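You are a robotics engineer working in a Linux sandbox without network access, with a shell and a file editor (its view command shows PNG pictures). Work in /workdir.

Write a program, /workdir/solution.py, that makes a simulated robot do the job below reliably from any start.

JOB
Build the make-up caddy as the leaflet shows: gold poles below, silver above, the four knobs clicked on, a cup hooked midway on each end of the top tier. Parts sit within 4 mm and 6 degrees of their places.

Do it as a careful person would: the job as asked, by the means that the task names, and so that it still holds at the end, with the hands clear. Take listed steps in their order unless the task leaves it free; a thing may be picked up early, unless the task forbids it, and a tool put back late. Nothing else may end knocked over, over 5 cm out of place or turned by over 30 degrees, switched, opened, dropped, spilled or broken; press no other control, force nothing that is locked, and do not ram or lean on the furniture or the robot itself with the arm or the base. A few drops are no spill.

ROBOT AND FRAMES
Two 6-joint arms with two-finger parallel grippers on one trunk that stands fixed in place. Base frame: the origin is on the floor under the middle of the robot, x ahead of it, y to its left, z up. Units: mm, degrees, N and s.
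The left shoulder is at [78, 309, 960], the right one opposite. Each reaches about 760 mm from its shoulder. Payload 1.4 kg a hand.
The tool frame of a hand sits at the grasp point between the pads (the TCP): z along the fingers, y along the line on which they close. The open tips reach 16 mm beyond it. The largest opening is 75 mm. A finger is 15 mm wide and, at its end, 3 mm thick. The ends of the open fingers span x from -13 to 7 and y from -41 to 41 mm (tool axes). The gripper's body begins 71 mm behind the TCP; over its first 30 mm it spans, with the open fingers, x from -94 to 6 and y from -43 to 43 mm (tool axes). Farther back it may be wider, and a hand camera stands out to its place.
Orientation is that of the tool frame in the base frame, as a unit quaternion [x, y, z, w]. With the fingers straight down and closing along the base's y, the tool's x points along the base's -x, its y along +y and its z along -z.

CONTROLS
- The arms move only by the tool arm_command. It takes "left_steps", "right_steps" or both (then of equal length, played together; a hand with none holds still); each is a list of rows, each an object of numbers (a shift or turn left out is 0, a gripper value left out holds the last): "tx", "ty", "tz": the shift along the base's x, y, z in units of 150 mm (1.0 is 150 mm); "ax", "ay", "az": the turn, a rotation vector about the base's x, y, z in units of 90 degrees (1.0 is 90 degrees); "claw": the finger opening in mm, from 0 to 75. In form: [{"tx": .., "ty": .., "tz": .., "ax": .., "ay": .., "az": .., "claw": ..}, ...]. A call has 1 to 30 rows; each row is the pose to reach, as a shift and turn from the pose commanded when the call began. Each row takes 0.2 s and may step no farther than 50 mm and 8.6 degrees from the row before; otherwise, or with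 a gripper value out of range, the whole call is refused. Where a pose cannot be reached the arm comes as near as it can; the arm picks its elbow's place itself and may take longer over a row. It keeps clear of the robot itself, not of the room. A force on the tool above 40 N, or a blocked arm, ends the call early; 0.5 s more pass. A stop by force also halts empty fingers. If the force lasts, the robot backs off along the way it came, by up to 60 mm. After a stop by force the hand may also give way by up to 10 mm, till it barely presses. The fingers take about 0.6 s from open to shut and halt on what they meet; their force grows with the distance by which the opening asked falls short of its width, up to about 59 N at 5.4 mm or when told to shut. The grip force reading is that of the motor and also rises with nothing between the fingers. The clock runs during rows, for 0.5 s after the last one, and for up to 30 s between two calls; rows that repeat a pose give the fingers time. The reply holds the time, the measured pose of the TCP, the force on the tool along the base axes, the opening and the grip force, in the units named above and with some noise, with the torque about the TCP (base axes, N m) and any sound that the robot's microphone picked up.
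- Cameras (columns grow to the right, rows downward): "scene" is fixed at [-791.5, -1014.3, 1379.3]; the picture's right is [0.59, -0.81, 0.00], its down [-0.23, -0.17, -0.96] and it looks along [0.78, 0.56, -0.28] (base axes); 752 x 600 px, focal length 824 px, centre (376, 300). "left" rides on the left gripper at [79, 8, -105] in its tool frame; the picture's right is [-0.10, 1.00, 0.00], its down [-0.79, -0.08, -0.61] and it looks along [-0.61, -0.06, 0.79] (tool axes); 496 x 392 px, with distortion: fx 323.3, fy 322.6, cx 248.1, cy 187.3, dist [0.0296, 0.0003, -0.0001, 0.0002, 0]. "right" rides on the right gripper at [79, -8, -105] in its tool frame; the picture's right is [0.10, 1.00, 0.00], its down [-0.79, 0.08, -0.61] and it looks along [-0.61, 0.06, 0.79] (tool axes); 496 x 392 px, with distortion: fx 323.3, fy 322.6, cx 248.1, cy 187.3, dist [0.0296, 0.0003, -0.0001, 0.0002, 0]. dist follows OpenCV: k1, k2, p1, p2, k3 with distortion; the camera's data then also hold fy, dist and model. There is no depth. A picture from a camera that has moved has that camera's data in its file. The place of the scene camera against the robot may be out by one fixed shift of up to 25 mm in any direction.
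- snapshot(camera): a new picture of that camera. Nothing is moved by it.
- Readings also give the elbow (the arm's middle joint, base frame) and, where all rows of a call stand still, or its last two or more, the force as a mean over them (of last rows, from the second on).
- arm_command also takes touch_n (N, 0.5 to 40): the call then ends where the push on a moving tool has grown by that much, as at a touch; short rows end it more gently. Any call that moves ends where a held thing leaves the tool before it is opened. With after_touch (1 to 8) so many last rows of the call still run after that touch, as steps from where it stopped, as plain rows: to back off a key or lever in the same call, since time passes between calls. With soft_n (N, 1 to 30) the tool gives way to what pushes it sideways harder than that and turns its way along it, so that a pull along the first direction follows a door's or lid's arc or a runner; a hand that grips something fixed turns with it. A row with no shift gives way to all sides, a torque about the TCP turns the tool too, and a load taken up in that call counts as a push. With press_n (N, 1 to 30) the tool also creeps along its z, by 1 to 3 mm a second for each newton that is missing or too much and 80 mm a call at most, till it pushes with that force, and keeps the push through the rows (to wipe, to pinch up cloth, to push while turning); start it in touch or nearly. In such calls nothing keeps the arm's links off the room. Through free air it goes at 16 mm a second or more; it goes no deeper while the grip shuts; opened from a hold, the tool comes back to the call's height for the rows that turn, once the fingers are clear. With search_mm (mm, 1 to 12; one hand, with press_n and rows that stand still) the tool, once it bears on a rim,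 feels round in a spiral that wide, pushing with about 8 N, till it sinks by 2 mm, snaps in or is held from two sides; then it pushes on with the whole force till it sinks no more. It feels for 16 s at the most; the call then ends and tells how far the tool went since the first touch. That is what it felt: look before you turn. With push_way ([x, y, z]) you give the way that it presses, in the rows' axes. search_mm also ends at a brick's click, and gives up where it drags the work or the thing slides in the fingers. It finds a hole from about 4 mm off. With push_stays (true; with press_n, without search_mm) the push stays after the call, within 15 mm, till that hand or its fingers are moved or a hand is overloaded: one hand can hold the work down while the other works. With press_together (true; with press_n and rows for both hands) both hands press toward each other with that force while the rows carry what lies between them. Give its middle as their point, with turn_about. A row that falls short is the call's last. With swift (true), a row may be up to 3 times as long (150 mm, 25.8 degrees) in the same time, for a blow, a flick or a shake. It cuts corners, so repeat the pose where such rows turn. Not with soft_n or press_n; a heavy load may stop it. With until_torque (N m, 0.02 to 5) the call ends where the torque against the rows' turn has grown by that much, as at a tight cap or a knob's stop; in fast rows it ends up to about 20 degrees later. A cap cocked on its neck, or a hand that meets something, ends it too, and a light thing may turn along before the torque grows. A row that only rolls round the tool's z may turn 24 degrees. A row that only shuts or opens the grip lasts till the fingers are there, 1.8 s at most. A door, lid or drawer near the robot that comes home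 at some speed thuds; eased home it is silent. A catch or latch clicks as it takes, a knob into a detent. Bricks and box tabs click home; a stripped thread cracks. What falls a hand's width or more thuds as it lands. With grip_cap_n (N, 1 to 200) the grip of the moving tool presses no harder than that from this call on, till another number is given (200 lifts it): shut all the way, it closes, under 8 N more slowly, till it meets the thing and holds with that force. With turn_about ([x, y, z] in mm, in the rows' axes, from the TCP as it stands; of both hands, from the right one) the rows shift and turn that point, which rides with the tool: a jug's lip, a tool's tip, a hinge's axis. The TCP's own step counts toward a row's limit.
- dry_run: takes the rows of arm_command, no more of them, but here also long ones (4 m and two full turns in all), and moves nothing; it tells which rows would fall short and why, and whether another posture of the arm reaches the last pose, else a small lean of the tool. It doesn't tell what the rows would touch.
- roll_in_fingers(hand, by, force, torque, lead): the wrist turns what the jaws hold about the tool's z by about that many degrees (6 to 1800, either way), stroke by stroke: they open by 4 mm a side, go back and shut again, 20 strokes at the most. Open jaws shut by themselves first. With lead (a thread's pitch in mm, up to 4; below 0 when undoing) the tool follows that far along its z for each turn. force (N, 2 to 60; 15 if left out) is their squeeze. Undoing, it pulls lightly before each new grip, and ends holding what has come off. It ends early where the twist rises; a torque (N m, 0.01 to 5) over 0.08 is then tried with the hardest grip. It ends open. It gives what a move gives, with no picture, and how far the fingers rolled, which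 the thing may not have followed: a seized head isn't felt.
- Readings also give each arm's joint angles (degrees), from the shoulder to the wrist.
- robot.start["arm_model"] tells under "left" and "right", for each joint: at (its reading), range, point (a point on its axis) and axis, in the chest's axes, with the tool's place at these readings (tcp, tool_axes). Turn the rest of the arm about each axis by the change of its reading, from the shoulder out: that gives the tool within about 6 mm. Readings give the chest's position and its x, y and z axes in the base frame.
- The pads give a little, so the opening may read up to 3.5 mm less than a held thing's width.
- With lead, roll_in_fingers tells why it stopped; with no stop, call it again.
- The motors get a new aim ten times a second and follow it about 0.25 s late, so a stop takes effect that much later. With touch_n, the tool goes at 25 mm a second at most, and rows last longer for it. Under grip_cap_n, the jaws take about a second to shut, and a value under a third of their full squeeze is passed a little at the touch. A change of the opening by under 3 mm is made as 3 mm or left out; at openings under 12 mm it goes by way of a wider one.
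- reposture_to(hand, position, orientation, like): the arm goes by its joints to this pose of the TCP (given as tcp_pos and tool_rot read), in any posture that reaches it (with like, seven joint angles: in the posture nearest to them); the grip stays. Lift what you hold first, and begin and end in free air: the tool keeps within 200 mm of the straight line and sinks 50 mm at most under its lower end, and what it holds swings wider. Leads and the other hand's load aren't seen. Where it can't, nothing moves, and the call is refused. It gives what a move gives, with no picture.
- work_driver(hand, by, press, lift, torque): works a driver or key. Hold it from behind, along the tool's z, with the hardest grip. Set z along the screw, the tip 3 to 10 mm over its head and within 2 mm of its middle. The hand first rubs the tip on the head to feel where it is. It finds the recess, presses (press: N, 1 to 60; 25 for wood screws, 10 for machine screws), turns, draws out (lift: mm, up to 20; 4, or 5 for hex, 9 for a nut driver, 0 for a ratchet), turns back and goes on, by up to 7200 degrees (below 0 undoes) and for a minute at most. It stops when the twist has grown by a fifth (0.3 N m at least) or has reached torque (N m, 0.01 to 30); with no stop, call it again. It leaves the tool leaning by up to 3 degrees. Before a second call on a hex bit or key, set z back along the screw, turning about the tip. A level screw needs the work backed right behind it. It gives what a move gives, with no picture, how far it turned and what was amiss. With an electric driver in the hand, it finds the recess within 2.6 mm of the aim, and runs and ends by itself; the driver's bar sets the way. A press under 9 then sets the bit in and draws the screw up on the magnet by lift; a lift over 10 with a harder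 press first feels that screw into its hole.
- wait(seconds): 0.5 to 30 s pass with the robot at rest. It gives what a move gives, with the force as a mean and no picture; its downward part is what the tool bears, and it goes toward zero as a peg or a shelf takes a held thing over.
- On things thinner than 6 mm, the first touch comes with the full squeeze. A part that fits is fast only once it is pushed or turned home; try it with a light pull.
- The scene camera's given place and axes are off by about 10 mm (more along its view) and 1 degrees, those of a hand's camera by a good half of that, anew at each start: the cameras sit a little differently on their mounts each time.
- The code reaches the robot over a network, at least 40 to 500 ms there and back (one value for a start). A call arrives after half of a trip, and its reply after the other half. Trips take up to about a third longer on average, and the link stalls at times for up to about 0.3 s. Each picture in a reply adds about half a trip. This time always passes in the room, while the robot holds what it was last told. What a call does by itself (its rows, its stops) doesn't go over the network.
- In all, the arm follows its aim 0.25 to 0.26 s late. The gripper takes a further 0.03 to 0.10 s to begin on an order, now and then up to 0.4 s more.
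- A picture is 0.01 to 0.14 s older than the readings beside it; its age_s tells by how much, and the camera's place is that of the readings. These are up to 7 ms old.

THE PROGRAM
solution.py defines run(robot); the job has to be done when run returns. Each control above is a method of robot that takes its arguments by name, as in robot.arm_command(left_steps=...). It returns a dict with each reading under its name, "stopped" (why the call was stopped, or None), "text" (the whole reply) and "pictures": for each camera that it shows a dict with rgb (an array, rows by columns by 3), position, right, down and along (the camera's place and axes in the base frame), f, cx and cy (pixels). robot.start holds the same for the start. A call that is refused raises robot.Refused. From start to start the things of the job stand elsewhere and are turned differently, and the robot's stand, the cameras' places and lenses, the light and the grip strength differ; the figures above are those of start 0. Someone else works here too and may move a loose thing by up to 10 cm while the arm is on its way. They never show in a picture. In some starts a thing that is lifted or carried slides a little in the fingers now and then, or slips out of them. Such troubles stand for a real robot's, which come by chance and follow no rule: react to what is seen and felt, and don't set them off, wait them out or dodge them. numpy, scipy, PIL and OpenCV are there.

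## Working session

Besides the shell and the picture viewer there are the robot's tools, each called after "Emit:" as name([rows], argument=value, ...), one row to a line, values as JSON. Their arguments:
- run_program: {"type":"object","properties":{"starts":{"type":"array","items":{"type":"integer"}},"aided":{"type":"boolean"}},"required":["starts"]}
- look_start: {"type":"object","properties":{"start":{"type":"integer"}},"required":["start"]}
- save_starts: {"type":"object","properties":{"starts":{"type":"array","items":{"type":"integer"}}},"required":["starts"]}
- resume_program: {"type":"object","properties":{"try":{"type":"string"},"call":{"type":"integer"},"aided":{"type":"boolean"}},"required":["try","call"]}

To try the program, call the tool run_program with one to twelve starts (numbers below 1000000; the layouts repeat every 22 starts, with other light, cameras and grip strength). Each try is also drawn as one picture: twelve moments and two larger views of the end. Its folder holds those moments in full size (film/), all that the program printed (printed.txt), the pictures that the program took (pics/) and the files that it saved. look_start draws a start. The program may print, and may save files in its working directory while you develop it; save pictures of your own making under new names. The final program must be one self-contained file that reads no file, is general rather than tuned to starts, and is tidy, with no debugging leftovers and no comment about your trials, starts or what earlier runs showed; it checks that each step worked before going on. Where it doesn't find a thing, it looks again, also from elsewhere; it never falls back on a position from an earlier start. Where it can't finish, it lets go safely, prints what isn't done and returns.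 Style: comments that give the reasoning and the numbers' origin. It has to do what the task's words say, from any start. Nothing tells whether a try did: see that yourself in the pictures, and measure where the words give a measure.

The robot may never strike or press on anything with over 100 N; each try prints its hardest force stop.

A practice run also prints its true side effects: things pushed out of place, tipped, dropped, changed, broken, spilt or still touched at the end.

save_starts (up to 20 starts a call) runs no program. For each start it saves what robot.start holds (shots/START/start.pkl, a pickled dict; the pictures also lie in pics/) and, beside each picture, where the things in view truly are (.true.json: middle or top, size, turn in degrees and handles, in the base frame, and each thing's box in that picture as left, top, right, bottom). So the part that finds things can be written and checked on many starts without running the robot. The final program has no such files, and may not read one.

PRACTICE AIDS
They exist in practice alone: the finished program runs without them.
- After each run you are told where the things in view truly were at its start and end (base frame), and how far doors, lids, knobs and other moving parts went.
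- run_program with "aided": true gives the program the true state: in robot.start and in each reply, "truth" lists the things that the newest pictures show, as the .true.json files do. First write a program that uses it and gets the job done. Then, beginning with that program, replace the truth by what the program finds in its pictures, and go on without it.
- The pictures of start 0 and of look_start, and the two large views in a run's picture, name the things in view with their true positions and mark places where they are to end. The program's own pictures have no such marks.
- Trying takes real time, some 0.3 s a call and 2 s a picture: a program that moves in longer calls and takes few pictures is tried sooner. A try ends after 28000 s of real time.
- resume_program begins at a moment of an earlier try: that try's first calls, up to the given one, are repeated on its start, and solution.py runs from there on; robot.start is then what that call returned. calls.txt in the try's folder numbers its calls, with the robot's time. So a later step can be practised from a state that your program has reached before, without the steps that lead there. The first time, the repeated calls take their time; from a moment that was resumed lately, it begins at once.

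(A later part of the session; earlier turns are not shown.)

```bash
cd /workdir; cat dev/src/80_bench.py
```

```text
# ------------------------------------------------------------------------- moving and looking

TABLE_AREA = (-230, 300), (-490, 490)       # where loose parts can lie within reach, in the mat's frame
GONE, DOUBTFUL = 0.22, 0.6                  # a part in its believed place gives a merit of 0.4 to 1
# The soft arm pushes with about 1 N for each mm that it is sent too far, so it sinks by short steps
# and stops at a force that friction alone (up to 4 N) does not give.
SINK, BUMP = 12.0, 7.5
PATIENCE = 42                               # so many plain failures are borne in all


class Trouble(Exception):
    """A step did not work out; the message says how. A grave one uses up more of the patience."""

    def __init__(self, message, weight=1):
        super().__init__(message)
        self.weight = weight


def rows_for(arm, poses, claw=None, origin=None):
    """The argument of arm_command or dry_run that leads from the origin through the poses."""
    steps = [step_between(arm.reading if origin is None else origin, T) / [150, 150, 150, 90, 90, 90] for T in poses]
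    grip = {} if claw is None else {"claw": float(claw)}
    return {arm.name + "_steps": [dict(zip(("tx", "ty", "tz", "ax", "ay", "az"), s.tolist()), **grip) for s in steps]}


def note(*words):
    print(*words)


class Bench:
    """The robot and all that is known about the table: it moves the arms and looks."""

    def __init__(self, robot):
        self.robot, self.belief, self.heard = robot, Belief(), ""
        self.arms = [Arm(self.belief, name) for name in SIDES]
        self.read(robot.start)
        self.homes = {arm: backward(arm.side, shift(270, 430 * arm.side, 1010) @ pointing(20 * arm.side, 0))
                      for arm in self.arms}
        self.mat = self.new(MAT, None, shift(500, 0, MAT_TOP))
        upright = spread((0.5, 0.5, 0.2), (0.4, 0.4, 0))
        self.parts = [self.new(kind, self.mat, shift(ROW_X, side * y), upright)
                      for kind, side in ((GOLD, 1), (SILVER, -1)) for y in ROW_YS]
        fittings = [self.new(HOLDER, self.mat, shift(ROW_X, y)) for y in ROW_YS]
        fittings += [self.new(PEG, self.mat, shift(ROW_X, y)) for y in PEG_YS]
        self.known = [self.mat, *fittings, *self.parts]
        self.base = self.new(BASE, self.mat, np.eye(4))
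        self.parts += [self.base] + [self.new(kind, self.mat, np.eye(4)) for kind in [TIER] * 2 + [CUP] * 2 + [KNOB] * 4]
        self.floor = MAT_TOP + GOLD_TIP + 15        # until the table has been seen, the arms stay above all parts
        self.seen = []                              # the sightings of the last look
        self.suspect = None                         # a place at which things were not as believed

    def new(self, kind, parent, T, covariance=np.zeros((6, 6))):
        return Thing(self.belief, kind, parent, T, covariance)

    def other(self, arm):
        return self.arms[arm is self.arms[0]]

    def held_by(self, arm):
        return next((thing for thing in self.known if thing.parent is arm), None)

    def free_arms(self):
        return [arm for arm in self.arms if not self.held_by(arm)]

    def missing(self):
        return [part for part in self.parts if part not in self.known]

    def lose(self, thing):
        self.suspect = thing.middle
        thing.put(self.mat, thing.T, 0, 0)
        self.known.remove(thing)

    def space(self, without=None, around=None):
        """The things that stand, and the arm `around` as it is now."""
        clouds = [apply(thing.T, thing.kind.skin) for thing in self.known[1:]
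                  if thing is not without and thing.parent not in self.arms]
        if around:
            clouds.append(arm_cloud(around, around.q, around.width, self.load(around)))
        return Space(self.mat.T, clouds, self.floor)

    def load(self, arm):
        """Some 400 points on what the arm holds, in the tool frame."""
        thing = self.held_by(arm)
        return thing and apply(thing.guess.T, thing.kind.skin[::len(thing.kind.skin) // 400 + 1])

    # ------------------------------------------------------------------------------------ moving

    def read(self, reply):
        self.heard += str(reply.get("heard", ""))
        for arm in self.arms:
            turned = Rotation.from_quat(reply[arm.name + "_tool_rot"]).as_matrix()
            arm.read(pose(turned, arm.bias + reply[arm.name + "_tcp_pos"]))
            arm.width, arm.force = max(reply[arm.name + "_gripper_width"], 0), np.array(reply[arm.name + "_ft_force"])

    def command(self, arm, poses, claw=None, origin=None, **options):
        """Plays rows through these read poses. They count from the reading, so the lead that the
        command has over the soft arm is kept."""
        reply = self.robot.arm_command(**rows_for(arm, poses, claw, origin), **options)
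        self.read(reply)
        thing = self.held_by(arm)
        if thing and arm.width < 0.8:       # the thinnest wall still keeps the jaws 1.9 mm apart
            self.lose(thing)
            raise Trouble(f"the {thing.kind.name} slipped out of the {arm.name} hand")
        if reply["stopped"]:
            self.suspect = arm.T[:3, 3]
            raise Trouble(f"the {arm.name} arm was stopped: {reply['stopped']}", PATIENCE / 3)
        if "would meet" in reply["text"]:
            raise Trouble(f"the {arm.name} arm was held back from the robot itself")

    def grip(self, arm, opening, force=200):
        self.command(arm, [arm.reading] * 3, opening, grip_cap_n=force)

    def make_room(self, arm, postures, width):
        """Sends the other arm home if it is in the way of these postures."""
        other = self.other(arm)
        space = Space(self.mat.T, [arm_cloud(other, other.q, other.width, self.load(other))])
        if space.tree_distance(*ball_centres(arm, np.array(postures), width, self.load(arm))).min() < 13:
            self.find_way(other, self.homes[other])

    def travel(self, arm, goal, claw=None, polite=True):
        """Takes the arm to these joint angles on a free way, and gives whether it got there. If asked
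        politely, the other arm makes room."""
        other = self.other(arm)
        if claw is not None and claw < arm.width - 3:
            self.grip(arm, claw)
        if polite:
            self.make_room(arm, [goal], max(arm.width, claw or 0))
        there = self.find_way(arm, goal) or (
            polite and self.find_way(other, self.homes[other]) and self.find_way(arm, goal))
        if there and claw is not None and claw > arm.width + 3:
            self.grip(arm, claw)
        return there

    def find_way(self, arm, goal):
        """Plans a way and plays it in rows of at most 40 mm and 7 degrees, shorter ones toward its ends
        and corners. Gives whether the arm got there."""
        path, poses = find_path(arm, self.space(around=self.other(arm)), goal, self.load(arm)), [arm.reading]
        if path is None:
            return False
        for a, b in itertools.pairwise(path):
            q = straight(a, b, 10)
            steps = np.array([step_between(A, B) for A, B in itertools.pairwise(forward(arm.side, q))])
            effort = np.r_[0, np.cumsum(np.maximum(norm(steps[:, :3]) / 40, norm(steps[:, 3:]) / 7))]
            count = math.ceil(effort[-1] + 1.2)
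            speeds = np.minimum(np.minimum(np.arange(count), np.arange(count)[::-1]) + 0.4, 1)
            shares = np.interp(np.cumsum(speeds) / speeds.sum() * effort[-1], effort, np.linspace(0, 1, len(q)))
            poses += list(forward(arm.side, a + shares[:, None] * (b - a)))
        for k in range(0, len(poses) - 1, 30):
            # An arm that is held back would leave the planned way, so the robot is asked first.
            leg = poses[k + 1:k + 31]
            if "would meet" in self.robot.dry_run(**rows_for(arm, leg, origin=poses[k]))["text"]:
                note("  dry run says no")
                return False
            self.command(arm, leg, origin=poses[k])
            if norm(step_between(arm.reading, leg[-1]) * [1, 1, 1, 3, 3, 3]) > 30:
                note("  fell short", step_between(arm.reading, leg[-1]))
                return False
        return True

    def shift_by(self, arm, step, speed):
        """Moves the command straight by a step, so many mm a row."""
        count = min(30, math.ceil(max(norm(step[:3]) / speed, norm(step[3:]) / 4, 1)))
        self.command(arm, [stepped(arm.reading, step * (k + 1) / count) for k in range(count)])

    def servo(self, arm, T, tolerance, tries=2):
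        """Brings the real tool straight to T, and gives whether it met nothing. The soft arm misses, so it
        is sent on by what is left; far out it sticks and then jumps, so later steps are cut down."""
        sinks = max(0, math.ceil((arm.T[Z, 3] - T[Z, 3]) / SINK) - 1)
        for share in (1,) * sinks + (1, 1, 0.7, 0.5, 0.5)[:tries]:
            left, step = step_between(arm.T, T), share * step_between(arm.reading, arm.reading_for(T))
            if max(norm(left[:3]), norm(left[3:])) > tolerance and (norm(arm.force) < BUMP or step[Z] > 3):
                step[Z] = max(step[Z], -SINK)
                self.shift_by(arm, step, 12 if step[Z] > 3 else 6)
        return norm(arm.force) < BUMP

    # ----------------------------------------------------------------------------------- looking

    def picture(self, arm):
        reply = self.robot.snapshot(camera=arm.name)
        picture, self.heard = reply["pictures"][arm.name], self.heard + str(reply.get("heard", ""))
        camera = pose(np.transpose([picture["right"], picture["down"], picture["along"]]), picture["position"])
        tool = camera @ inverse(camera_mount(arm.side))
        arm.bias += 0.3 * np.clip(step_between(arm.reading, tool)[:3], -1.5, 1.5)
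        arm.read(tool)
        return picture

    def view(self, arm, own_slop=False):
        """A new view. One that is to outlast the arm's next move needs a slop of its own."""
        picture = self.picture(arm)
        slop = Guess(self.belief, np.eye(4), SLOP) if own_slop else arm.slop
        blocks = arm.blocks() + self.other(arm).blocks() + [apply(DECK[0], box(*np.outer(DECK[1], (-1, 1))))]
        return View(picture, arm.balance, arm.links() + [slop, arm.mount], blocks)

    def fit(self, views, *options):
        return fit(self.belief, views, self.known, [thing for thing in self.known if thing.kind is not PEG], *options)

    def merit(self, views, thing):
        """From 0 to 1, how well the last look bears out a thing's pose. If little of it shows, it tends to a half."""
        share, count = agreement(self.seen, thing)
        colour = colour_agreement(views, thing, [other for other in self.known if other is not thing])
        note("      merit", thing.kind.name, share, count, colour)
        return (share * min(1, colour / 0.5) * count + 5) / (count + 10)

    def riders(self, mover):
        return [thing for thing in self.known if thing.rides_on(mover)]

    def shake(self, mover, mm):
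        """Allows that a thing has slid between the pads, or been nudged on what carries it, by about so much."""
        if mover.parent in self.arms:
            mover.loosen((mm, 0.3 * mm, mm), (0.4 * mm, 1.3 * mm, 0.4 * mm), mover.parent.T)
        else:
            loose = 0.05 if len(self.riders(mover)) > 1 else 0.4        # the caddy stands on its four feet
            mover.loosen((mm, mm, loose * mm), np.array([loose, loose, min(80 / mover.kind.shape.radius, 3)]) * mm)

    def slips(self, mover):
        """Motions by which a thing may have gone astray, and their sizes: in the plane of the pads or of the
        table, and farther along its own axes. The first is no motion."""
        held, radius = mover.parent in self.arms, mover.kind.shape.radius
        plane = mover.parent.T @ shift(z=8) @ turn(X, 90) if held else shift(*mover.middle)
        x, y = grid(*[np.linspace(-1, 1, 41) * (14 if held else 22)] * 2)
        u, v, angle = RANDOM.normal(size=(3, 600)) * [[6], [6], [min(600 / radius, 30)]] * RANDOM.uniform(size=(3, 600))
        motions = [shift()[None], plane @ np.r_[shift(x, y), shift(u, v) @ turn(Z, angle)] @ inverse(plane)]
        for axis in mover.T[:3, :3].T:      # only a part in a joint can also sit too high
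            if abs(axis @ plane[:3, Z]) < 0.3 or mover.parent in self.parts:
                motions.append(shift(*np.outer(axis, np.arange(-1, 1, 0.01) * max(radius, 25))))
        motions, corners = np.concatenate(motions), apply(mover.T, mover.kind.skin[::len(mover.kind.skin) // 8])
        return motions, norm(apply(motions, corners) - corners).mean(1)

    def reconsider(self, mover, views, prior):
        """The fit follows the nearest edges, which are the wrong ones after a slip or a nudge. So the
        edges vote on many motions, and the winner is fitted too. It stays if it explains clearly more."""
        riders, (motions, sizes) = self.riders(mover), self.slips(mover)
        share, count = agreement(self.seen, *riders)
        # A long jump needs more proof, and so does a held part that only its own hand's camera sees.
        margins = (3 + 0.03 * count) * (1 + np.minimum(sizes, 12) / 6) * (1 + (mover.parent in self.arms and len(views) == 1))
        votes = sum(s.votes(motions) for s in self.seen if s.thing in riders) - margins
        if not count or (share > DOUBTFUL and votes.max() < votes[0] + margins[0]):
            return
        best, fitted = votes.argmax(), self.belief.saved()
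        mover.guess.T, self.belief.P = inverse(mover.parent.T) @ motions[best] @ mover.T, prior[1].copy()
        self.shake(mover, max(sizes[best], 2 if share > DOUBTFUL else 3))
        widened, seen = self.belief.P.copy(), self.fit(views, 12, prior[0])
        (new_share, new_count), rest = agreement(seen, *riders), set(self.known) - set(riders)
        (rest_share, rest_count), new_rest_share = agreement(self.seen, *rest), agreement(seen, *rest)[0]
        gain = (new_share - share) * min(count, new_count) + min(0, (new_rest_share - rest_share) * rest_count + 3)
        note("    refit" if gain > margins[best] else "    kept", mover.kind.name, share, count, new_share, new_count, sizes[best], gain)
        if gain > margins[best]:
            self.seen, prior[1][:] = seen, widened
        else:
            self.belief.restore(fitted)

    def settle(self, views, things):
        """Fits all known things to the views, and makes sure of those given. Gives their merits."""
        prior = self.belief.saved()
        self.seen = self.fit(views)
        for mover in dict.fromkeys(thing.root() for thing in things):
            self.reconsider(mover, views, prior)
        return {thing: self.merit(views, thing) for thing in things}

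    def look(self, arms, *things, least=GONE):
        """Takes a picture with each of the arms and makes sure of the things."""
        merits = self.settle([self.view(arm) for arm in arms], things)
        note("    look", [(thing.kind.name, merit) for thing, merit in merits.items()])
        for thing, merit in merits.items():
            if merit < least:
                self.suspect = thing.middle
                raise Trouble(f"the {thing.kind.name} is not where it was")

    def calibrate(self, arm):
        """The camera sits up to 17 mm from its given place. Its own fingers, dark against the wall, show where.
        Edges behind them mislead, so the fit starts from several places, and if need be the hand turns away."""
        results = []
        for y, heading, tilt in ((430, 20, 38), (500, 50, 38), (460, 35, 10)):
            self.travel(arm, backward(arm.side, shift(880 - y, y * arm.side, 1000) @ pointing(heading * arm.side, tilt)))
            pictures = {}
            for opening in (20, 75):
                self.grip(arm, opening)
                pictures[arm.width] = picture = self.picture(arm)
            if not results:
                arm.balance = white_balance([picture])
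            results += [fit_fingers(arm, pictures, offset) for offset in np.r_[np.zeros((1, 3)), 7 * np.eye(3), -7 * np.eye(3)]]
            share, mount, covariance = max(results, key=lambda result: result[0])
            note("fingers", arm.name, [r[0] for r in results], step_between(camera_mount(arm.side), mount))
            if share > 0.78:        # a right fit gives 0.8 to 1, a wrong one less
                break
        arm.mount.reset(mount, covariance)
        arm.lens = View(picture, arm.balance, [arm.mount], [c for link, c in arm_blocks(arm.side, 75) if link == 6])

    def tour(self, spots, count, distances, earlier=()):
        """Takes so many views that between them show the spots as often and as variously as may be."""
        def shown(arm, cameras):
            seen = apply(inverse(cameras), spots)
            visible = arm.lens.shows(arm.lens.pixels(seen), seen[..., Z])
            toward = cameras[:, None, :3, 3] - spots
            visible &= toward[..., Z] * (spots[:, X] - DECK_EDGE) > -toward[..., X] * (DECK_TOP - spots[:, Z])
            return visible * np.minimum(1, 350 / norm(toward)) ** 2 * (unit(toward)[..., Z] > 0.35), unit(toward)

        space, options, chosen = self.space(), [], []
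        for arm in self.free_arms():
            q, cameras = viewpoints(arm, space, spots, distances, (-25, 35), 300)
            worth, toward = shown(arm, cameras)
            if len(spots) < 40:
                worth = worth * line_of_sight(space, cameras, spots, 45)
            options += [[arm, *option] for option in zip(q, worth, toward)]
        taken = [tuple(a[0] for a in shown(self.arms[0], view.T[None])) for view in earlier]
        for _ in range(min(count, len(options))):
            for worth, toward in taken:
                for option in options:      # a spot that has been seen is worth less, most so from the same side
                    option[2] = option[2] * (1 - worth * (0.3 + 0.6 * np.maximum((option[3] * toward).sum(1), 0) ** 8))
            arm, q, *last = options.pop(max(range(len(options)), key=lambda k: options[k][2].sum()))
            chosen.append((arm, q))
            taken = [last]
        views = []
        while chosen:
            arm, q = chosen.pop(min(range(len(chosen)), key=lambda k: norm((chosen[k][1] - chosen[k][0].q) * SWING)
                                    + 1e4 * (chosen[k][0] is not chosen[0][0])))
            if self.travel(arm, q, 75):
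                views.append(self.view(arm, own_slop=True))
        return views

    def ground(self, spacing, around=None, radius=0):
        """Points a little above the mat's level: all over the table, or just around a place."""
        points = apply(self.mat.T, np.stack(grid(*(np.arange(*ends, spacing) for ends in TABLE_AREA), [10]), -1))
        return points if around is None else points[norm(points[:, :2] - around[:2]) < radius]

    def survey(self):
        """Finds the mat, the arms' errors and the loose parts."""
        for arm in self.arms:
            self.calibrate(arm)
        count, views = len(self.belief.guesses), []
        for arm, (x, y, heading) in itertools.product(self.arms, ((300, 330, -5), (280, 150, -25))):
            self.travel(arm, backward(arm.side, shift(x, y * arm.side, 1020) @ pointing(heading * arm.side, 0)))
            views.append(self.view(arm, own_slop=True))
        if rough_mat(views) is None:
            views += self.tour(self.ground(35), 8, (280, 450), views)
        if (rough := rough_mat(views)) is None:
            raise Trouble("the mat is not to be seen", PATIENCE / 2)
        self.mat.guess.reset(rough, spread((25, 25, 1), (0.05, 0.05, 3)))
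        views += self.tour(self.ground(35), 12, (280, 450), views)
        prior = self.belief.P.copy()
        fit(self.belief, views, self.known, [self.mat], 60)
        self.belief.P = prior       # the same pictures are used again, with the poles to sharpen the fit
        seen = self.fit(views, 12)
        note("mat", untwist(self.mat.T), agreement(seen, self.mat), [arm.offsets for arm in self.arms])
        self.floor = MAT_TOP + HOOK_TOP + 10        # the poles are known now, and the rest is lower than this
        self.find_missing(views, self.ground(20))
        self.belief.forget_from(count)
        self.floor = self.mat.T[Z, 3] - MAT_THICKNESS

    def find(self, kind, views, area, floor, tries, known):
        """Yields the poses of parts of one kind that rest on a floor. Doubtful places get a closer look."""
        (low, high), loose = (area.min(0), area.max(0)), spread(4, (5, 5, 4 if kind in (BASE, TIER) else 20))
        least = 0.3 if kind.colour else 0.5         # edges alone match by chance more easily than with a colour
        for poses in itertools.islice(rough_poses(views, kind, (low[X], high[X]), (low[Y], high[Y]), floor, known), tries):
            merit, T = best_match(views, kind, poses, known, loose)
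            note("find", kind.name, merit, T[:3, 3])
            if least / 2 < merit < 0.6:
                middle, near = apply(poses[0], kind.shape.middle), 170 + 1.2 * kind.shape.radius
                closer = self.tour(middle + kind.shape.radius * BALL[:12] * [1, 1, 0], 3, (near, near + 70))
                views += closer
                self.fit(closer, 8)
                merit, T = max((merit, T), best_match(views, kind, poses + [T], known, loose), key=lambda r: r[0])
                note("  closer", merit, T[:3, 3])
            if merit > least:
                yield T

    def found(self, thing, T, views):
        thing.put(self.mat, T, 3, 4)
        self.known.append(thing)
        fit(self.belief, views, self.known, [thing], 6)

    def find_missing(self, views, area):
        """Seeks the missing parts on the table, and then in the trays."""
        for kind in (BASE, TIER, CUP, KNOB, GOLD, SILVER):
            floors = [(area, self.mat.T[Z, 3] - 2)]
            floors += [(apply(tray.T, tray.kind.shape.points), tray.T[Z, 3] + (17.5 if tray.kind is BASE else 2))
                       for tray in self.known if tray.kind in (BASE, TIER) and kind not in (BASE, TIER)]
            for points, floor in floors:
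                missing = [part for part in self.missing() if part.kind is kind]
                for thing, T in zip(missing, self.find(kind, views, points, floor, len(missing) + 4, self.known)):
                    self.found(thing, T, views)
```

```bash
cd /workdir; sed -n 1,270p dev/src/90_job.py
```

```text
# -------------------------------------------------------------------------------------- the job

# A place in the caddy: the leaflet's step, the part's kind, which place carries it, its pose on that
# carrier, and how far it slides from first touch to home.
Place = collections.namedtuple("Place", "name step kind carrier T depth")
TRIES = 8               # for each place
TIDY_BEFORE = "base", "gold pole 1", "silver pole 1", "upper tier"      # each time, some part has made way
# How far out a cup keeps at these heights: its bottom passes well outside the tier's rim, its 6 mm slot
# comes down over the middle of the 2 mm wall, and only then does it go up against the wall.
CUP_WAY = (5, 9, 19, 25), (0, 2, 2, 9)


def caddy_places():
    """In the leaflet's order. The base will stand with its +y side away from the robot; the corners
    on that side come first, as the near poles would be in the way of the hand."""
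    def corners(step, kind, carrier, z, depth):
        return [Place(f"{kind.name} {k + 1}", step, kind, carrier, shift(*xy, z), depth) for k, xy in enumerate(CORNERS)]

    gold_pin, silver_pin = GOLD_TIP - GOLD_SHOULDER, SILVER_TIP - SILVER_SHOULDER
    cup = shift(-TRAY_X - CUP_X, 0, TIER_RIM - CUP_RIM)     # against the wall, where it hangs upright
    places = [Place("base", 1, BASE, None, np.eye(4), 0),
              *corners(2, GOLD, "base", SOCKET_FLOOR, SOCKET_TOP - SOCKET_FLOOR),
              Place("lower tier", 3, TIER, "base", shift(z=SOCKET_FLOOR + GOLD_SHOULDER), gold_pin),
              *corners(4, SILVER, "lower tier", BOSS_TOP, gold_pin - BOSS_TOP),
              Place("upper tier", 5, TIER, "lower tier", shift(z=BOSS_TOP + SILVER_SHOULDER), silver_pin),
              *corners(6, KNOB, "upper tier", BOSS_TOP, silver_pin - BOSS_TOP),
              *(Place(f"cup {k + 1}", 6, CUP, "upper tier", turn(Z, 180 * k) @ cup, CUP_RIM - LIP_END) for k in (0, 1))]
    return {place.name: place for place in places}


PLACES = caddy_places()


def pose_in_caddy(place):
    return place.T if place.carrier is None else pose_in_caddy(PLACES[place.carrier]) @ place.T


def nearest_likeness(kind, T, wanted):
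    """The likeness of T that is turned most nearly like `wanted`."""
    if kind in (GOLD, SILVER, KNOB):
        M = inverse(T) @ wanted
        return T @ turn(Z, math.degrees(math.atan2(M[Y, X] - M[X, Y], M[X, X] + M[Y, Y])))
    return max(likenesses(kind, T), key=lambda L: np.trace(L[:3, :3].T @ wanted[:3, :3]))


def miss(thing, goal):
    """The step from the goal to where the thing is."""
    return step_between(goal, nearest_likeness(thing.kind, thing.T, goal))


class Builder(Bench):
    def __init__(self, robot):
        super().__init__(robot)
        self.filled = {}                        # place name -> the part in it
        self.failures = collections.Counter()   # by place name
        self.patience, self.site = PATIENCE, None
        self.setbacks = 0                       # how often the present step has failed before
        self.picked_at = {}                     # part -> the pose from which it was last taken

    @property
    def whim(self):
        """How much chance goes into the choices, lest a failure repeat itself."""
        return 0.02 + 0.4 * self.setbacks

    def loose(self, *kinds):
        return [part for part in self.parts if part in self.known and part not in self.filled.values()
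                and (part.kind in kinds or not kinds)]

    def goal(self, place):
        return self.site if place.carrier is None else self.filled[place.carrier].T @ place.T

    def caddy_cloud(self):
        """Points on the finished caddy."""
        site = self.base.T if self.filled else self.site
        return np.concatenate([apply(site @ pose_in_caddy(place), place.kind.skin) for place in PLACES.values()])[::2]

    def sits(self, thing, place):
        """The task allows 4 mm and 6 degrees."""
        off = miss(thing, self.goal(place))
        return norm(thing.middle - apply(self.goal(place), thing.kind.shape.middle)) < 3.5 and norm(off[3:]) < 5.5

    # ---------------------------------------------------------------------------------- handling

    def approach(self, arm, tool, height, opening):
        """Takes the hand to a height above a pose of the tool; from there it will go straight down and up."""
        self.make_room(arm, [arm.joints_for(tool)], opening)
        if not self.travel(arm, arm.joints_for(shift(z=height) @ tool), None if self.held_by(arm) else opening):
            raise Trouble(f"there is no free way for the {arm.name} arm")
        arm.opening, arm.way_up = opening, tool[Z, 3] + height

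    def rise(self, arm):
        self.servo(arm, shift(z=arm.way_up - arm.T[Z, 3]) @ arm.T, 4)
        arm.way_up = None

    def pick(self, move):
        arm, thing, grasp = move.arm, move.thing, move.grasp
        if thing.parent is arm:
            return

        def start():
            return nearest_likeness(thing.kind, thing.T, move.start) @ grasp.swing

        self.approach(arm, start() @ grasp.T, HOVER[thing.kind], grasp.opening)
        thing.loosen((1.5, 1.5, 0.2), (0.3, 0.3, 1.5))
        for height, tolerance in ((22, 2), (0, 0.9)):
            self.look([arm], thing, least=max(GONE, 0.5 - 0.1 * self.setbacks))
            note("  pick", thing.kind.name, miss(thing, move.start))
            if norm(miss(thing, move.start)[:3]) > 8:
                raise Trouble(f"the {thing.kind.name} has moved")
            self.servo(arm, shift(z=height) @ start() @ grasp.T, tolerance, 2 if height else 5)
        note("  at", step_between(arm.T, start() @ grasp.T), arm.force)
        self.suspect = thing.middle
        if norm(step_between(arm.T, start() @ grasp.T)[:3]) > 5:
            raise Trouble(f"the hand does not get down to the {thing.kind.name}")
        self.grip(arm, 0, 20 if grasp.width > 40 else 200)         # gently across the thin cup
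        note("  width", arm.width, grasp.width)
        if not max(0.8, grasp.width - 4) < arm.width < grasp.width + 3:
            raise Trouble(f"the grip missed the {thing.kind.name}")
        self.suspect, self.picked_at[thing] = None, thing.T
        held = inverse(arm.T) @ start()
        held[Y, 3] -= (held @ grasp.T)[Y, 3]                        # the jaws have centred it
        thing.put(arm, arm.T @ held, (1.5, 0.5, 1.5), (1.5, 3, 1.5), arm.T @ shift(z=8))
        self.rise(arm)
        self.look([arm], thing)
        note("  held", untwist(thing.guess.T @ grasp.T), arm.width)

    def check_hold(self, move):
        """A part that has slid or swivelled in the fingers may need another plan."""
        thing = move.thing
        if grasp_costs(move.arm, self.space(without=thing), thing.kind, [present_grasp(thing)], move.goal[None], slack=SLACK) == np.inf:
            raise Trouble(f"the {thing.kind.name} has shifted in the fingers")

    def release(self, arm, parent, T, *doubt):
        self.held_by(arm).put(parent, T, *doubt)
        self.grip(arm, arm.opening)
        self.rise(arm)

    def steer(self, arm, T, ahead):
        """Moves the command by the step from the real tool to T, and on by another step."""
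        step = ahead + step_between(arm.reading, arm.reading_for(T))
        arm.sent = stepped(arm.sent, step)
        self.shift_by(arm, step, 3)
        note("  push", step_between(T, arm.T), arm.T[Z, 3], arm.force, arm.reading[Z, 3] - arm.sent[Z, 3], self.heard)

    def lower(self, arm, tool, height, lowest):
        """Goes down a line in steps till the held part bears. Gives the force that it then bears with.
        Friction alone accounts for about 3 N in the force reading and 4 mm of lag."""
        arm.sent, idle = arm.reading, arm.force[Z]
        while arm.force[Z] - idle < 4.5 and arm.reading[Z, 3] - arm.sent[Z, 3] < 8 and height() > lowest:
            self.steer(arm, tool(height()), np.array([0, 0, -5, 0, 0, 0]))
        return arm.force[Z] - idle

    def ease(self, arm, T):
        """Takes the load off by sending the command back the way it came, to where the tool is at T."""
        back = step_between(arm.sent, arm.reading_for(T))
        count = math.ceil(max(norm(back[:3]) / 8, norm(back[3:]) / 3))
        self.command(arm, [stepped(arm.sent, back * (k + 1) / count) for k in range(count)], origin=arm.sent)

    def set_down(self, move):
        arm, thing = move.arm, move.thing

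        def tool(height):
            return shift(z=height) @ move.goal @ inverse(thing.guess.T)

        self.check_hold(move)
        self.approach(arm, tool(0), HOVER[thing.kind], move.grasp.opening)
        self.shake(thing, 1.5)
        seen = self.settle([self.view(arm)], [thing])[thing] > GONE
        self.check_hold(move)
        if seen:
            self.servo(arm, tool(8), 1.5)
            self.shake(thing, 0.5)
            self.settle([self.view(arm)], [thing])
        self.lower(arm, tool, lambda: miss(thing, move.goal)[Z], 0.5)
        note("  down", miss(thing, move.goal), arm.force)
        self.release(arm, self.mat, move.goal, (3, 3, 0.3), (0.5, 0.5, 8))
        self.look([arm], thing)
        note("  rests", miss(thing, move.goal))

    def watch(self, move, place, stay):
        """Sends the free hand to where it sees the joint from the side, clear of the worker's way down.
        `stay` is what it is worth to spare it the journey."""
        worker, watcher, tool = move.arm, self.other(move.arm), move.goal @ inverse(move.thing.guess.T)
        # A press sends the command some 45 mm beyond the tool, and the robot keeps the arms apart there, too.
        way = worker.joints_for(shift(z=[0, HOVER[place.kind], -45 if place.kind is KNOB else -15]) @ tool)
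        big = place.kind is TIER
        target = apply(move.goal, [[0, 0, 15 if big else place.depth + (25 if place.kind is CUP else 4)]])
        space = self.space().plus(*(arm_cloud(worker, q, move.grasp.opening, self.load(worker)) for q in way))
        q, cameras = viewpoints(watcher, space, target, (230, 330) if big else (150, 320), (-5, 50))
        q, cameras = np.r_[q, [watcher.q]], np.r_[cameras, [watcher.T @ watcher.mount.T]]
        seen = apply(inverse(cameras), target)[:, 0]
        toward, own = cameras[:, :3, 3] - target, (tool @ worker.mount.T)[:3, 3] - target[0]
        crossing = abs(cross(unit(toward * [1, 1, 0]), unit(own * [1, 1, 0]))[:, Z])
        free = line_of_sight(self.space().plus(arm_cloud(worker, way[0], worker.width)), cameras, target, 16)[:, 0]
        shown = watcher.lens.shows(watcher.lens.pixels(seen), seen[:, Z]) & (abs(unit(seen)[:, X]) < 0.3)
        crowded = self.space(around=worker).clearance(watcher, q, 75) < 15      # the worker would have to make room
        merit = (crossing - norm(toward) / 300 - abs(unit(toward)[:, Z] - 0.5) - norm((q - watcher.q) * SWING) / 4000
                 + 2 * free + 3 * shown - 0.4 * crowded + RANDOM.uniform(0, self.whim / 3, len(q)))
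        merit[-1] += stay - 9 * (space.clearance(watcher, watcher.q, watcher.width) < 15)
        note("  watch", merit.max() - 5, len(q), toward[merit.argmax()], crowded[merit.argmax()])
        for k in np.argsort(-merit)[:3]:
            if k == len(q) - 1 or self.travel(watcher, q[k], 75, polite=worker.way_up is None):
                break

    def look_at_joint(self, move, place):
        """One camera cannot tell depth, so the watcher goes elsewhere if it makes out too little."""
        watcher = self.other(move.arm)
        for again in range(3):
            if again:
                self.watch(move, place, -2)
            self.look(self.arms, move.thing, self.filled[place.carrier])
            theirs = [s for s in self.seen if s.view.chain[-1] is watcher.mount]
            on_part, on_caddy = (math.prod(agreement(theirs, *things)) for things in ([move.thing], self.riders(self.base)))
            note("    watched", on_part, on_caddy)
            if (on_part > 6 and on_caddy > 15) or self.setbacks >= TRIES / 2:
                return
        raise Trouble(f"the {watcher.name} hand finds no view of the {place.kind.name}")

    def push_home(self, arm, place, tool, height):
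        """Lowers the held part till it bears, and presses a knob on till it snaps. Gives whether that
        worked. Under load the soft wrist would drag the light caddy sideways, so each step also steers
        back onto the line, and in the end the command goes back the way it came."""
        self.heard = ""
        newtons = self.lower(arm, tool, height, -6)
        home, bearing = -6 < height() < max(3.5, place.depth / 3), height() + FLEX * newtons
        if home and place.kind is KNOB:
            for newtons in [5] + [3] * 10:              # it takes about 14 N; the task names 30 at the most
                if not self.snapped() and arm.force[Z] < 30 and height() > -30 * FLEX - 4:
                    self.steer(arm, tool(height()), arm.lead_for(newtons))
            home, bearing = self.snapped(), bearing - 1.5
        self.ease(arm, tool(bearing))
        note("  eased", miss(self.held_by(arm), self.goal(place)), arm.force, home, self.heard)
        return home

    def snapped(self):
        return max(self.heard.rfind("snap"), self.heard.rfind("click")) > self.heard.rfind("pop")

    def line_up(self, move, place, tool, goal):
        """Steers the held part to 3 mm short of its first touch. Gives whether it met nothing on the way."""
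        for gap in (12, 3, 3, 3):
            if not self.servo(move.arm, tool(place.depth + gap), 0.8 if gap < 5 else 2):
                return False
            self.shake(move.thing, 0.4)
            believed = miss(move.thing, goal())
            self.look_at_joint(move, place)
            note("  gap", gap, miss(move.thing, goal()), miss(move.thing, goal()) - believed)
            if gap < 5 and norm(miss(move.thing, goal()) - believed) < 1:
                break
        return self.servo(move.arm, tool(place.depth + 3), 0.8, 4)

    def insert(self, move, place):
        arm, thing, carrier = move.arm, move.thing, self.filled[place.carrier]
        both, aside, hover = [arm, self.other(arm)], np.zeros(2), max(HOVER[thing.kind], place.depth + 18)

        def goal():
            return nearest_likeness(place.kind, self.goal(place), move.goal)

        def height():
            return miss(thing, goal())[Z]

        def tool(z):
            out = np.interp(z, *CUP_WAY) if place.kind is CUP else 0
            return shift(*aside * (z > place.depth - 4), z) @ goal() @ shift(-out) @ inverse(thing.guess.T)

        self.check_hold(move)
        self.watch(move, place, 0.1)
        self.shake(self.base, 1)
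        self.look(both[1:], carrier)
        self.approach(arm, shift(z=-hover) @ tool(hover), hover, move.grasp.opening)
        for attempt in range(4):
```

```bash
cd /workdir; sed -n 271,530p dev/src/90_job.py; cat dev/runner.py dev/lg.py
```

```text
            self.shake(thing, 1.5 + attempt)
            self.look(both, thing, carrier)
            self.check_hold(move)
            note("  hover", untwist(thing.guess.T @ move.grasp.T))
            if self.line_up(move, place, tool, goal) and self.push_home(arm, place, tool, height):
                break
            note("  missed", miss(thing, goal()), arm.force)
            self.servo(arm, shift(z=max(place.depth + 14 - height(), 12)) @ arm.T, 3)
            self.shake(self.base, 1)
            aside = 1.2 * attempt * unit(RANDOM.normal(size=2))     # in case the pictures mislead
        else:
            raise Trouble(f"the {thing.kind.name} does not go home")
        self.release(arm, carrier, goal(), 1.5, 2.5)
        self.shake(self.base, 1)
        if place.kind is KNOB and self.snapped():       # pulling at it now would lift the tier
            self.seat(thing, place)
        self.look(both, thing)
        note("  seated", miss(thing, goal()), self.heard)
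        if not thing.seated:
            if place.kind is KNOB or not self.sits(thing, place):
                raise Trouble(f"the {thing.kind.name} does not sit right")
            self.seat(thing, place)

    def seat(self, thing, place):
        """The fits hold a part more exactly than a picture can tell; only a cup has play."""
        carrier = self.filled[place.carrier]
        thing.put(carrier, *((thing.T, 1, 1.5) if place.kind is CUP else (self.goal(place), 0.4, 0.4)))
        thing.seated, self.filled[place.name] = True, thing

    # ---------------------------------------------------------------------------------- planning

    def resting_spots(self, thing, space, count=90):
        """Free places on the mat, the roomiest of many random ones. A tier may hang over the edge."""
        kind, rest = thing.kind, resting_poses(thing.kind)[thing.kind in (GOLD, SILVER)]
        x, y, yaw = (RANDOM.uniform(-limit, limit, 2000) for limit in (MAT_X, MAT_Y, 180))
        spots = self.mat.T @ shift(x, y) @ turn(Z, yaw) @ rest
        spots = spots[spots[:, X, 3] < 580 + kind.shape.radius]
        points = apply(spots, kind.skin[::len(kind.skin) // 100])
        spare = 35 if kind is TIER else -3
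        on_mat = (abs(apply(inverse(self.mat.T), points)[..., :2]) < [MAT_X + spare, MAT_Y + spare]).all((1, 2))
        room = space.distance(points[on_mat], 15.0).min(1) + 15
        for tray in self.known:         # a flat part could lie inside a tray without being near its skin
            if tray.kind in (BASE, TIER) and tray is not thing:
                room[box_distance(spots[on_mat, :3, 3], tray.T, (TRAY_X, TRAY_Y, 50)) < 0] = 0
        return spots[on_mat][np.argsort(-np.minimum(room, 25 if kind is TIER else 40), kind="stable")[:min(count, (room > 12).sum())]]

    def stopover(self, thing, goal):
        """The best move that puts a thing down somewhere, to be taken anew."""
        space = self.space(without=thing)
        later = space if thing is self.base else space.plus(self.caddy_cloud())
        spots = self.resting_spots(thing, later)
        if not len(spots):
            return Move(np.inf, thing, None, None, None, None)
        move = detour(self.arms, ways_to_hold(self.arms, thing, space, self.whim, True), thing, goal, spots, space,
                      later if thing.kind in (KNOB, CUP) else space)
        return last_resort(thing, spots, space) if move.cost == np.inf and thing.parent in self.arms else move

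    def put_aside(self, move):
        note(" detour", move.cost, move.arm and move.arm.name, move.arm and move.goal[:3, 3])
        if move.cost == np.inf:
            raise Trouble(f"no grasp brings the {move.thing.kind.name} to its place")
        self.pick(move)
        self.set_down(move)

    def fetch(self, things, goal, afresh):
        """Picks up the handiest of the things in a grasp that reaches the goal, if need be after stopovers.
        One that is in a hand already goes first; `afresh` has it put down and taken anew."""
        for thing in things:
            if thing.parent in self.arms:
                things = [thing]
                if afresh:
                    self.put_aside(self.stopover(thing, goal))
        for _ in range(4):
            moves = []
            for thing in things:
                space = self.space(without=thing)
                moves.append(direct_move(ways_to_hold(self.arms, thing, space, self.whim), thing, goal, space))
            move = min(moves, key=lambda m: (m.cost, norm(m.thing.middle - goal[:3, 3])))
            note(" direct", [m.cost for m in moves], move.arm.name)
            stop = self.stopover(move.thing, goal) if move.cost > 6 else move      # 6: within mm of a limit
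            if move.cost < stop.cost + 1:
                self.pick(move)
                return move
            self.put_aside(stop)
            things = [move.thing]
        raise Trouble(f"no grasp brings the {things[0].kind.name} to its place")

    def choose_site(self):
        """Where the caddy is to stand: across the robot's front, near enough for both arms, its feet
        on the mat, clear of poles, pegs and tiers, and with few small parts to clear away."""
        x, y = grid(np.arange(-100, 100, 5), np.arange(-60, 61, 5))
        sites = self.mat.T @ shift(x, y) @ turn(Z, -90)
        costs = abs(sites[:, X, 3] - 430) / 40 + abs(sites[:, Y, 3]) / 40
        feet = np.array([[x, y, 4] for x, y in CORNERS])
        for thing in self.known[1:]:
            points = apply(inverse(sites), apply(thing.T, thing.kind.skin[::len(thing.kind.skin) // 40 + 1]))
            if thing.kind is PEG:
                costs += 20 * (norm(points[:, :, None] - feet).min((1, 2)) < 14)
            elif thing is not self.base and thing.parent not in self.arms:
                gap = norm(np.maximum(abs(points[..., :2]) - [TRAY_X, TRAY_Y], 0)).min(1)
                costs += 0.4 * (gap < 40) if thing.kind in (KNOB, CUP) else 20 * (gap < 8) + np.exp(-gap / 15)
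        self.site = sites[costs.argmin()]
        note("site", self.site[:3, 3], costs.min())

    def tidy(self):
        """Takes away the small parts that lie on the site, and those that the caddy would put out of reach."""
        caddy = self.caddy_cloud()
        for thing in sorted(self.loose(CUP, KNOB), key=lambda thing: thing.parent not in self.arms):
            ways = ways_to_hold(self.arms, thing, self.space(without=thing).plus(caddy))
            cost = min(costs.min() for _, _, costs, _, _ in ways)
            under = not self.filled and box_distance(thing.middle, self.site, (TRAY_X, TRAY_Y, 50)) < 15 + thing.kind.shape.radius
            note("prepare", thing.kind.name, thing.middle, under, cost)
            if under or cost > 4 or thing.parent in self.arms:
                goals = [self.site @ pose_in_caddy(place) for place in PLACES.values() if place.kind is thing.kind]
                move = self.stopover(thing, min(goals, key=lambda T: norm(T[:3, 3] - thing.middle)))
                if under or move.cost < np.inf:
                    self.put_aside(move)

    def fill(self, place):
        note("==", place.name)
        if not self.loose(place.kind):
            self.search(None)
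        if not self.loose(place.kind):
            raise Trouble(f"no {place.kind.name} is to be found", PATIENCE / 6)
        if not any(thing.parent in self.arms for thing in self.loose(place.kind)):
            if place.kind is BASE:
                self.choose_site()
            if place.name in TIDY_BEFORE and self.setbacks < TRIES / 2:
                self.tidy()
        move = self.fetch(self.loose(place.kind), self.goal(place), self.setbacks % 3 == 2)
        if place.kind is not BASE:
            return self.insert(move, place)
        self.set_down(move)
        off = miss(self.base, self.site)
        if norm(off[:3]) > 12 or norm(off[3:5]) > 2:
            raise Trouble("the base does not stand right")
        self.base.put(self.mat, nearest_likeness(BASE, self.base.T, self.site), (1, 1, 0.3), (0.2, 0.2, 0.5))
        self.filled[place.name] = self.base

    # -------------------------------------------------------------------------- checks and rescue

    def refind_caddy(self, views, area):
        """A caddy that has been shifted is found again by its topmost tray."""
        tray = [thing for thing in self.filled.values() if thing.kind in (BASE, TIER)][-1]
        if self.settle(views, [tray])[tray] < DOUBTFUL - 0.15:
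            rest = [thing for thing in self.known if not thing.rides_on(self.base)]
            for T in itertools.islice(self.find(tray.kind, views, area, tray.T[Z, 3], 2, rest), 1):
                x, y, _, _, _, yaw = step_between(tray.T, nearest_likeness(tray.kind, T, tray.T))
                self.base.put(self.mat, stepped(self.base.T, np.array([x, y, 0, 0, 0, yaw])), (3, 3, 0.5), (0.3, 0.3, 2))
                if len(self.filled) == 1:
                    self.filled.clear()

    def review(self, views, things):
        """Makes sure of the things. A part of the last step that sits badly becomes loose again, and a
        loose one that the pictures leave in doubt becomes missing. Gives the merits."""
        top = max((PLACES[name].step for name in self.filled), default=0)
        for thing in things:
            thing.loosen(*((1, 1.5) if thing.seated else (0.5, 0.5)))
        places, merits = {thing: PLACES[name] for name, thing in self.filled.items()}, self.settle(views, things)
        for thing, merit in merits.items():
            place = places.get(thing)
            note("  review", thing.kind.name, merit, place and miss(thing, self.goal(place)))
            if place and place.step == top and (merit < GONE or place.kind is CUP and not self.sits(thing, place)):
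                thing.seated, place = False, None
                del self.filled[places[thing].name]
            if merit < DOUBTFUL - 0.11 and not place:
                self.lose(thing)
        return merits

    def search(self, around):
        """Looks round a place where something was amiss, and all over the table if parts are still missing."""
        count, area = len(self.belief.guesses), self.ground(20, around, 170)
        things = [thing for thing in self.parts if thing in self.known and thing.parent not in self.arms
                  and (around is None or norm((thing.middle - around)[:2]) < 130 + thing.kind.shape.radius)]
        spots = np.concatenate([self.ground(35, around, 170)] + [thing.middle + 15 * BALL[:2] for thing in things])
        views = self.tour(spots, 12 if around is None else 6, (260, 420))
        if self.filled and self.base in things:
            self.refind_caddy(views, area)
        merits = self.review(views, things)
        for thing in self.missing():        # it may have dropped back where it came from, or into a place
            poses = [self.goal(place) for place in PLACES.values() if place.kind is thing.kind
                     and place.carrier in self.filled and place.name not in self.filled]
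            for T in poses + [self.picked_at.get(thing, thing.T)]:
                merit, T = best_match(views, thing.kind, [T], self.known, spread(3, 4))
                if merit > 0.5 and thing not in self.known:
                    self.found(thing, T, views)
        self.find_missing(views, area)
        self.known += [thing for thing in self.missing() if merits.get(thing, 0) > GONE + 0.1]      # nothing fits better
        self.belief.forget_from(count)
        self.suspect = None
        if self.missing() and around is not None:
            self.search(None)

    def recover(self):
        """After trouble: the hands come up, and what is in doubt is looked at."""
        for arm in self.arms:
            if arm.way_up is not None:
                if not self.held_by(arm):
                    self.grip(arm, arm.opening)
                self.rise(arm)
        if self.suspect is not None:
            self.search(self.suspect)

    def inspect(self):
        """Looks at the caddy from all round."""
        count, things = len(self.belief.guesses), list(self.filled.values())
        spots = np.concatenate([thing.middle + 10 * BALL[:2] for thing in things if thing.kind not in (BASE, TIER)])
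        self.shake(self.base, 1)
        self.review(self.tour(spots, 4, (230, 330)), things)
        self.belief.forget_from(count)

    def next_place(self):
        """The first open place of the leaflet's current step that has not been given up."""
        places = [place for place in PLACES.values() if place.name not in self.filled]
        places = [place for place in places if place.step == places[0].step and self.failures[place.name] < TRIES]
        return places[0] if places and self.patience > 0 else None

    def attempt(self, name, action):
        self.setbacks = self.failures[name]
        try:
            self.recover()
            action()
        except (Trouble, self.robot.Refused) as trouble:
            print(f"{name}: {trouble}")
            note("TROUBLE", name, trouble)
            self.failures[name] += 1
            self.patience -= getattr(trouble, "weight", 1)

    def build(self):
        while self.floor > self.mat.T[Z, 3] and self.patience > 0:
            self.attempt("survey", self.survey)
        for _ in range(3):
            while place := self.next_place():
                self.attempt(place.name, lambda: self.next_place() is place and self.fill(place))
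            if len(self.filled) > 1 and self.patience > 0:
                self.attempt("inspection", self.inspect)
            if not self.next_place():
                break

    def finish(self):
        """Puts down what a hand still holds and takes the hands clear."""
        for arm, _ in itertools.product(self.arms, range(3)):
            self.suspect = None
            if thing := self.held_by(arm):
                self.attempt("letting go", lambda: self.put_aside(self.stopover(thing, thing.T)))
        for arm in self.arms:
            self.suspect = None
            self.attempt("leaving", lambda: self.travel(arm, self.homes[arm]))


def run(robot):
    builder = Builder(robot)
    builder.build()
    builder.finish()
    undone = [name for name in PLACES if name not in builder.filled]
    print("Not done: " + ", ".join(undone) if undone else "The caddy is built.")
"""dev runner: logs, overlays, checkpoints"""
import os; os.environ['OMP_NUM_THREADS']='1'; os.environ['OPENBLAS_NUM_THREADS']='1'
import sys,pickle,time,traceback,shutil,importlib.util
import numpy as np, cv2
cv2.setNumThreads(1)
sys.path.insert(0,'/workdir/dev')
import caddy as c
from dbg import draw,mont,truth_kind
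def fmt(w):
    if isinstance(w,(float,np.floating)): return '%.2f'%w
    if isinstance(w,np.ndarray): return '['+' '.join('%.1f'%x for x in w.ravel())+']'
    if isinstance(w,(list,tuple)): return '('+' '.join(fmt(x) for x in w)+')'
    return str(w)
class Proxy:
    def __init__(s,robot,calls=0):
        s.r=robot; s.start=robot.start; s.Refused=robot.Refused; s.calls=calls; s.t=robot.start.get('time_s',0); s.truth=None; s.stops=0; s.cl=open('calls.log','w',buffering=1); s.last=robot.start
    def __getattr__(s,name):
        def f(**k):
            r=getattr(s.r,name)(**k); s.calls+=1; s.t=r.get('time_s',s.t); s.truth=r.get('truth',s.truth)
            if name!='snapshot':
                s.last=r; h='left' if 'left_steps' in k or k.get('hand')=='left' else 'right'; rows=k.get(h+'_steps',[{}])
                print(s.calls,s.t,name,h,len(rows),fmt(np.array([rows[-1].get(a,0)*(150 if a[0]=='t' else 90) for a in('tx','ty','tz','ax','ay','az')])),rows[-1].get('claw',''),{a:b for a,b in k.items() if 'steps' not in a} or '',r.get(h+'_tcp_pos'),'F',r.get(h+'_ft_force'),'w',r.get(h+'_gripper_width'),r.get(h+'_grasp_force'),r.get('stopped') or '',[l for l in r['text'].split('\n') if 'sound' in l.lower() or 'heard' in l.lower()] or '',file=s.cl)
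                s.stops+=bool(r.get('stopped'))
                if r.get('stopped') or any('sound' in a for a in r): print(r['text'][:1500],file=open('stops.log','a'))
            return r
        return f
KINDS={k.name:k for k in vars(c).values() if isinstance(k,c.Kind)}
class P(pickle.Pickler):
    def persistent_id(s,o):
        if isinstance(o,c.Kind): return o.name
        if isinstance(o,Proxy): return 'robot'
    def reducer_override(s,o):
        return (c.View,o.args) if isinstance(o,c.View) and hasattr(o,'args') and o.args[2] is o.chain and not getattr(s,'plain',0) else NotImplemented
class U(pickle.Unpickler):
    def persistent_load(s,n): return s.robot if n=='robot' else KINDS[n]
def load(path,robot=None):
    u=U(open(path,'rb')); u.robot=robot; return u.load()
def setup(robot,resume=None):
    calls=int(resume.split('_')[-1][:-4]) if resume else 0
    R=Proxy(robot,calls); log=open('log.txt','w',buffering=1); os.makedirs('ov',exist_ok=True); os.makedirs('ck',exist_ok=True)
    c.note=lambda *w: print('%d %.0f'%(R.calls,R.t),*map(fmt,w),file=log)
    shutil.copy('/workdir/dev/caddy.py','caddy_used.py')
    fit=c.fit
    def fit2(belief,views,things,wanted,*a,**k):
        seen=fit(belief,views,things,wanted,*a,**k)
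        if belief is b.belief and 0<len(views)<=3:
            cv2.imwrite('ov/%04d.jpg'%R.calls,mont([draw(v,seen,2) for v in views],len(views)),[1,88])
        return seen
    c.fit=fit2
    b=load(resume,R) if resume else c.Builder(R)
    return b,R
def checkpoint(b,R,name):
    P(open('ck/%s_%d.pkl'%(name.replace(' ',''),R.calls),'wb')).dump(b)
def tshort(t): return '%s %s y%d t%d'%(t['name'].split()[-1] if 'pole' not in t['name'] else t['name'].split()[1],fmt(np.array(t['centre'])).replace('.0',''),t.get('yaw',0),t.get('tilt',0))
def whole(robot,resume=None,until=None,max_t=2400,max_cpu=700,max_fail=12,max_stops=2,dump=True):
    """the whole job with logs and checkpoints"""
    b,R=setup(robot,resume); rec=open('rec.pkl','wb'); B=c.Builder; attempt,settle,survey=B.attempt,B.settle,B.survey
    os.makedirs('lk',exist_ok=True); init=c.View.__init__
    def init2(v,picture,balance,chain,blocks): init(v,picture,balance,chain,blocks); v.args=picture,balance,chain,blocks
    c.View.__init__=init2
    def settle2(s,views,things):
        if dump: seen,s.seen=s.seen,[]; P(open('lk/%04d.pkl'%R.calls,'wb')).dump((s,views,things)); s.seen=seen
        m=settle(s,views,things)
        pickle.dump(dict(call=R.calls,t=R.t,truth=R.truth,known=[(x.kind.name,x.T,x.parent in s.arms) for x in s.known],merits=[(x.kind.name,v) for x,v in m.items()],arms=[(a.T,a.reading,a.offsets) for a in s.arms]),rec); rec.flush()
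        return m
    def attempt2(s,name,action):
        n=sum(s.failures.values()); attempt(s,name,action)
        R.snapshot(camera='scene')
        if R.truth: print(R.calls,name,'|',' | '.join(tshort(t) for t in R.truth),file=open('truth.log','a'))
        c.note('done',name,'cpu',time.process_time()); checkpoint(s,R,name)
        if until==name and n==sum(s.failures.values()): raise KeyboardInterrupt
    B.attempt,B.settle=attempt2,settle2
    t0=R.t; note=c.note
    def note2(*w):
        note(*w)
        if R.t-t0>max_t or time.process_time()>max_cpu or sum(b.failures.values())>max_fail or R.stops>=max_stops: note('LIMIT'); print('limit'); c.note=note; raise KeyboardInterrupt
    c.note=note2
    c.print=lambda *w:None
    try:
        b.build(); b.finish()
    except KeyboardInterrupt: pass
    except Exception: c.note(traceback.format_exc()); print(traceback.format_exc()[-300:])
    print('filled',len(b.filled),dict(b.failures),'t %.0f'%R.t)
"""lg.py RUN START A B : log and calls between call numbers A and B, merged"""
import sys,re
run,st,a,b=sys.argv[1],sys.argv[2],int(sys.argv[3]),int(sys.argv[4]); d=f'/workdir/runs/{run}_start{st}/' if run!='sim' else f'/workdir/tmp/sim_{st}/'
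L=[]
for k,f in enumerate(('calls.log','log.txt')):
    for n,l in enumerate(open(d+f)):
        w=l.split()
        if w and w[0].isdigit() and a<=int(w[0])<=b and 'dry_run' not in l and (' merit ' not in l or '-m' in sys.argv):
            l=l.replace('arm_command ','').replace('{\'grip_cap_n\': ','cap').replace(', ',' ')
            if k==0 and '-l' in sys.argv: continue
            L.append((int(w[0]),k,n,' '.join([w[0]]+l.split()[2:])[:200]))
for x in sorted(L): print(('  > ' if x[1]==0 else '')+x[3])
```

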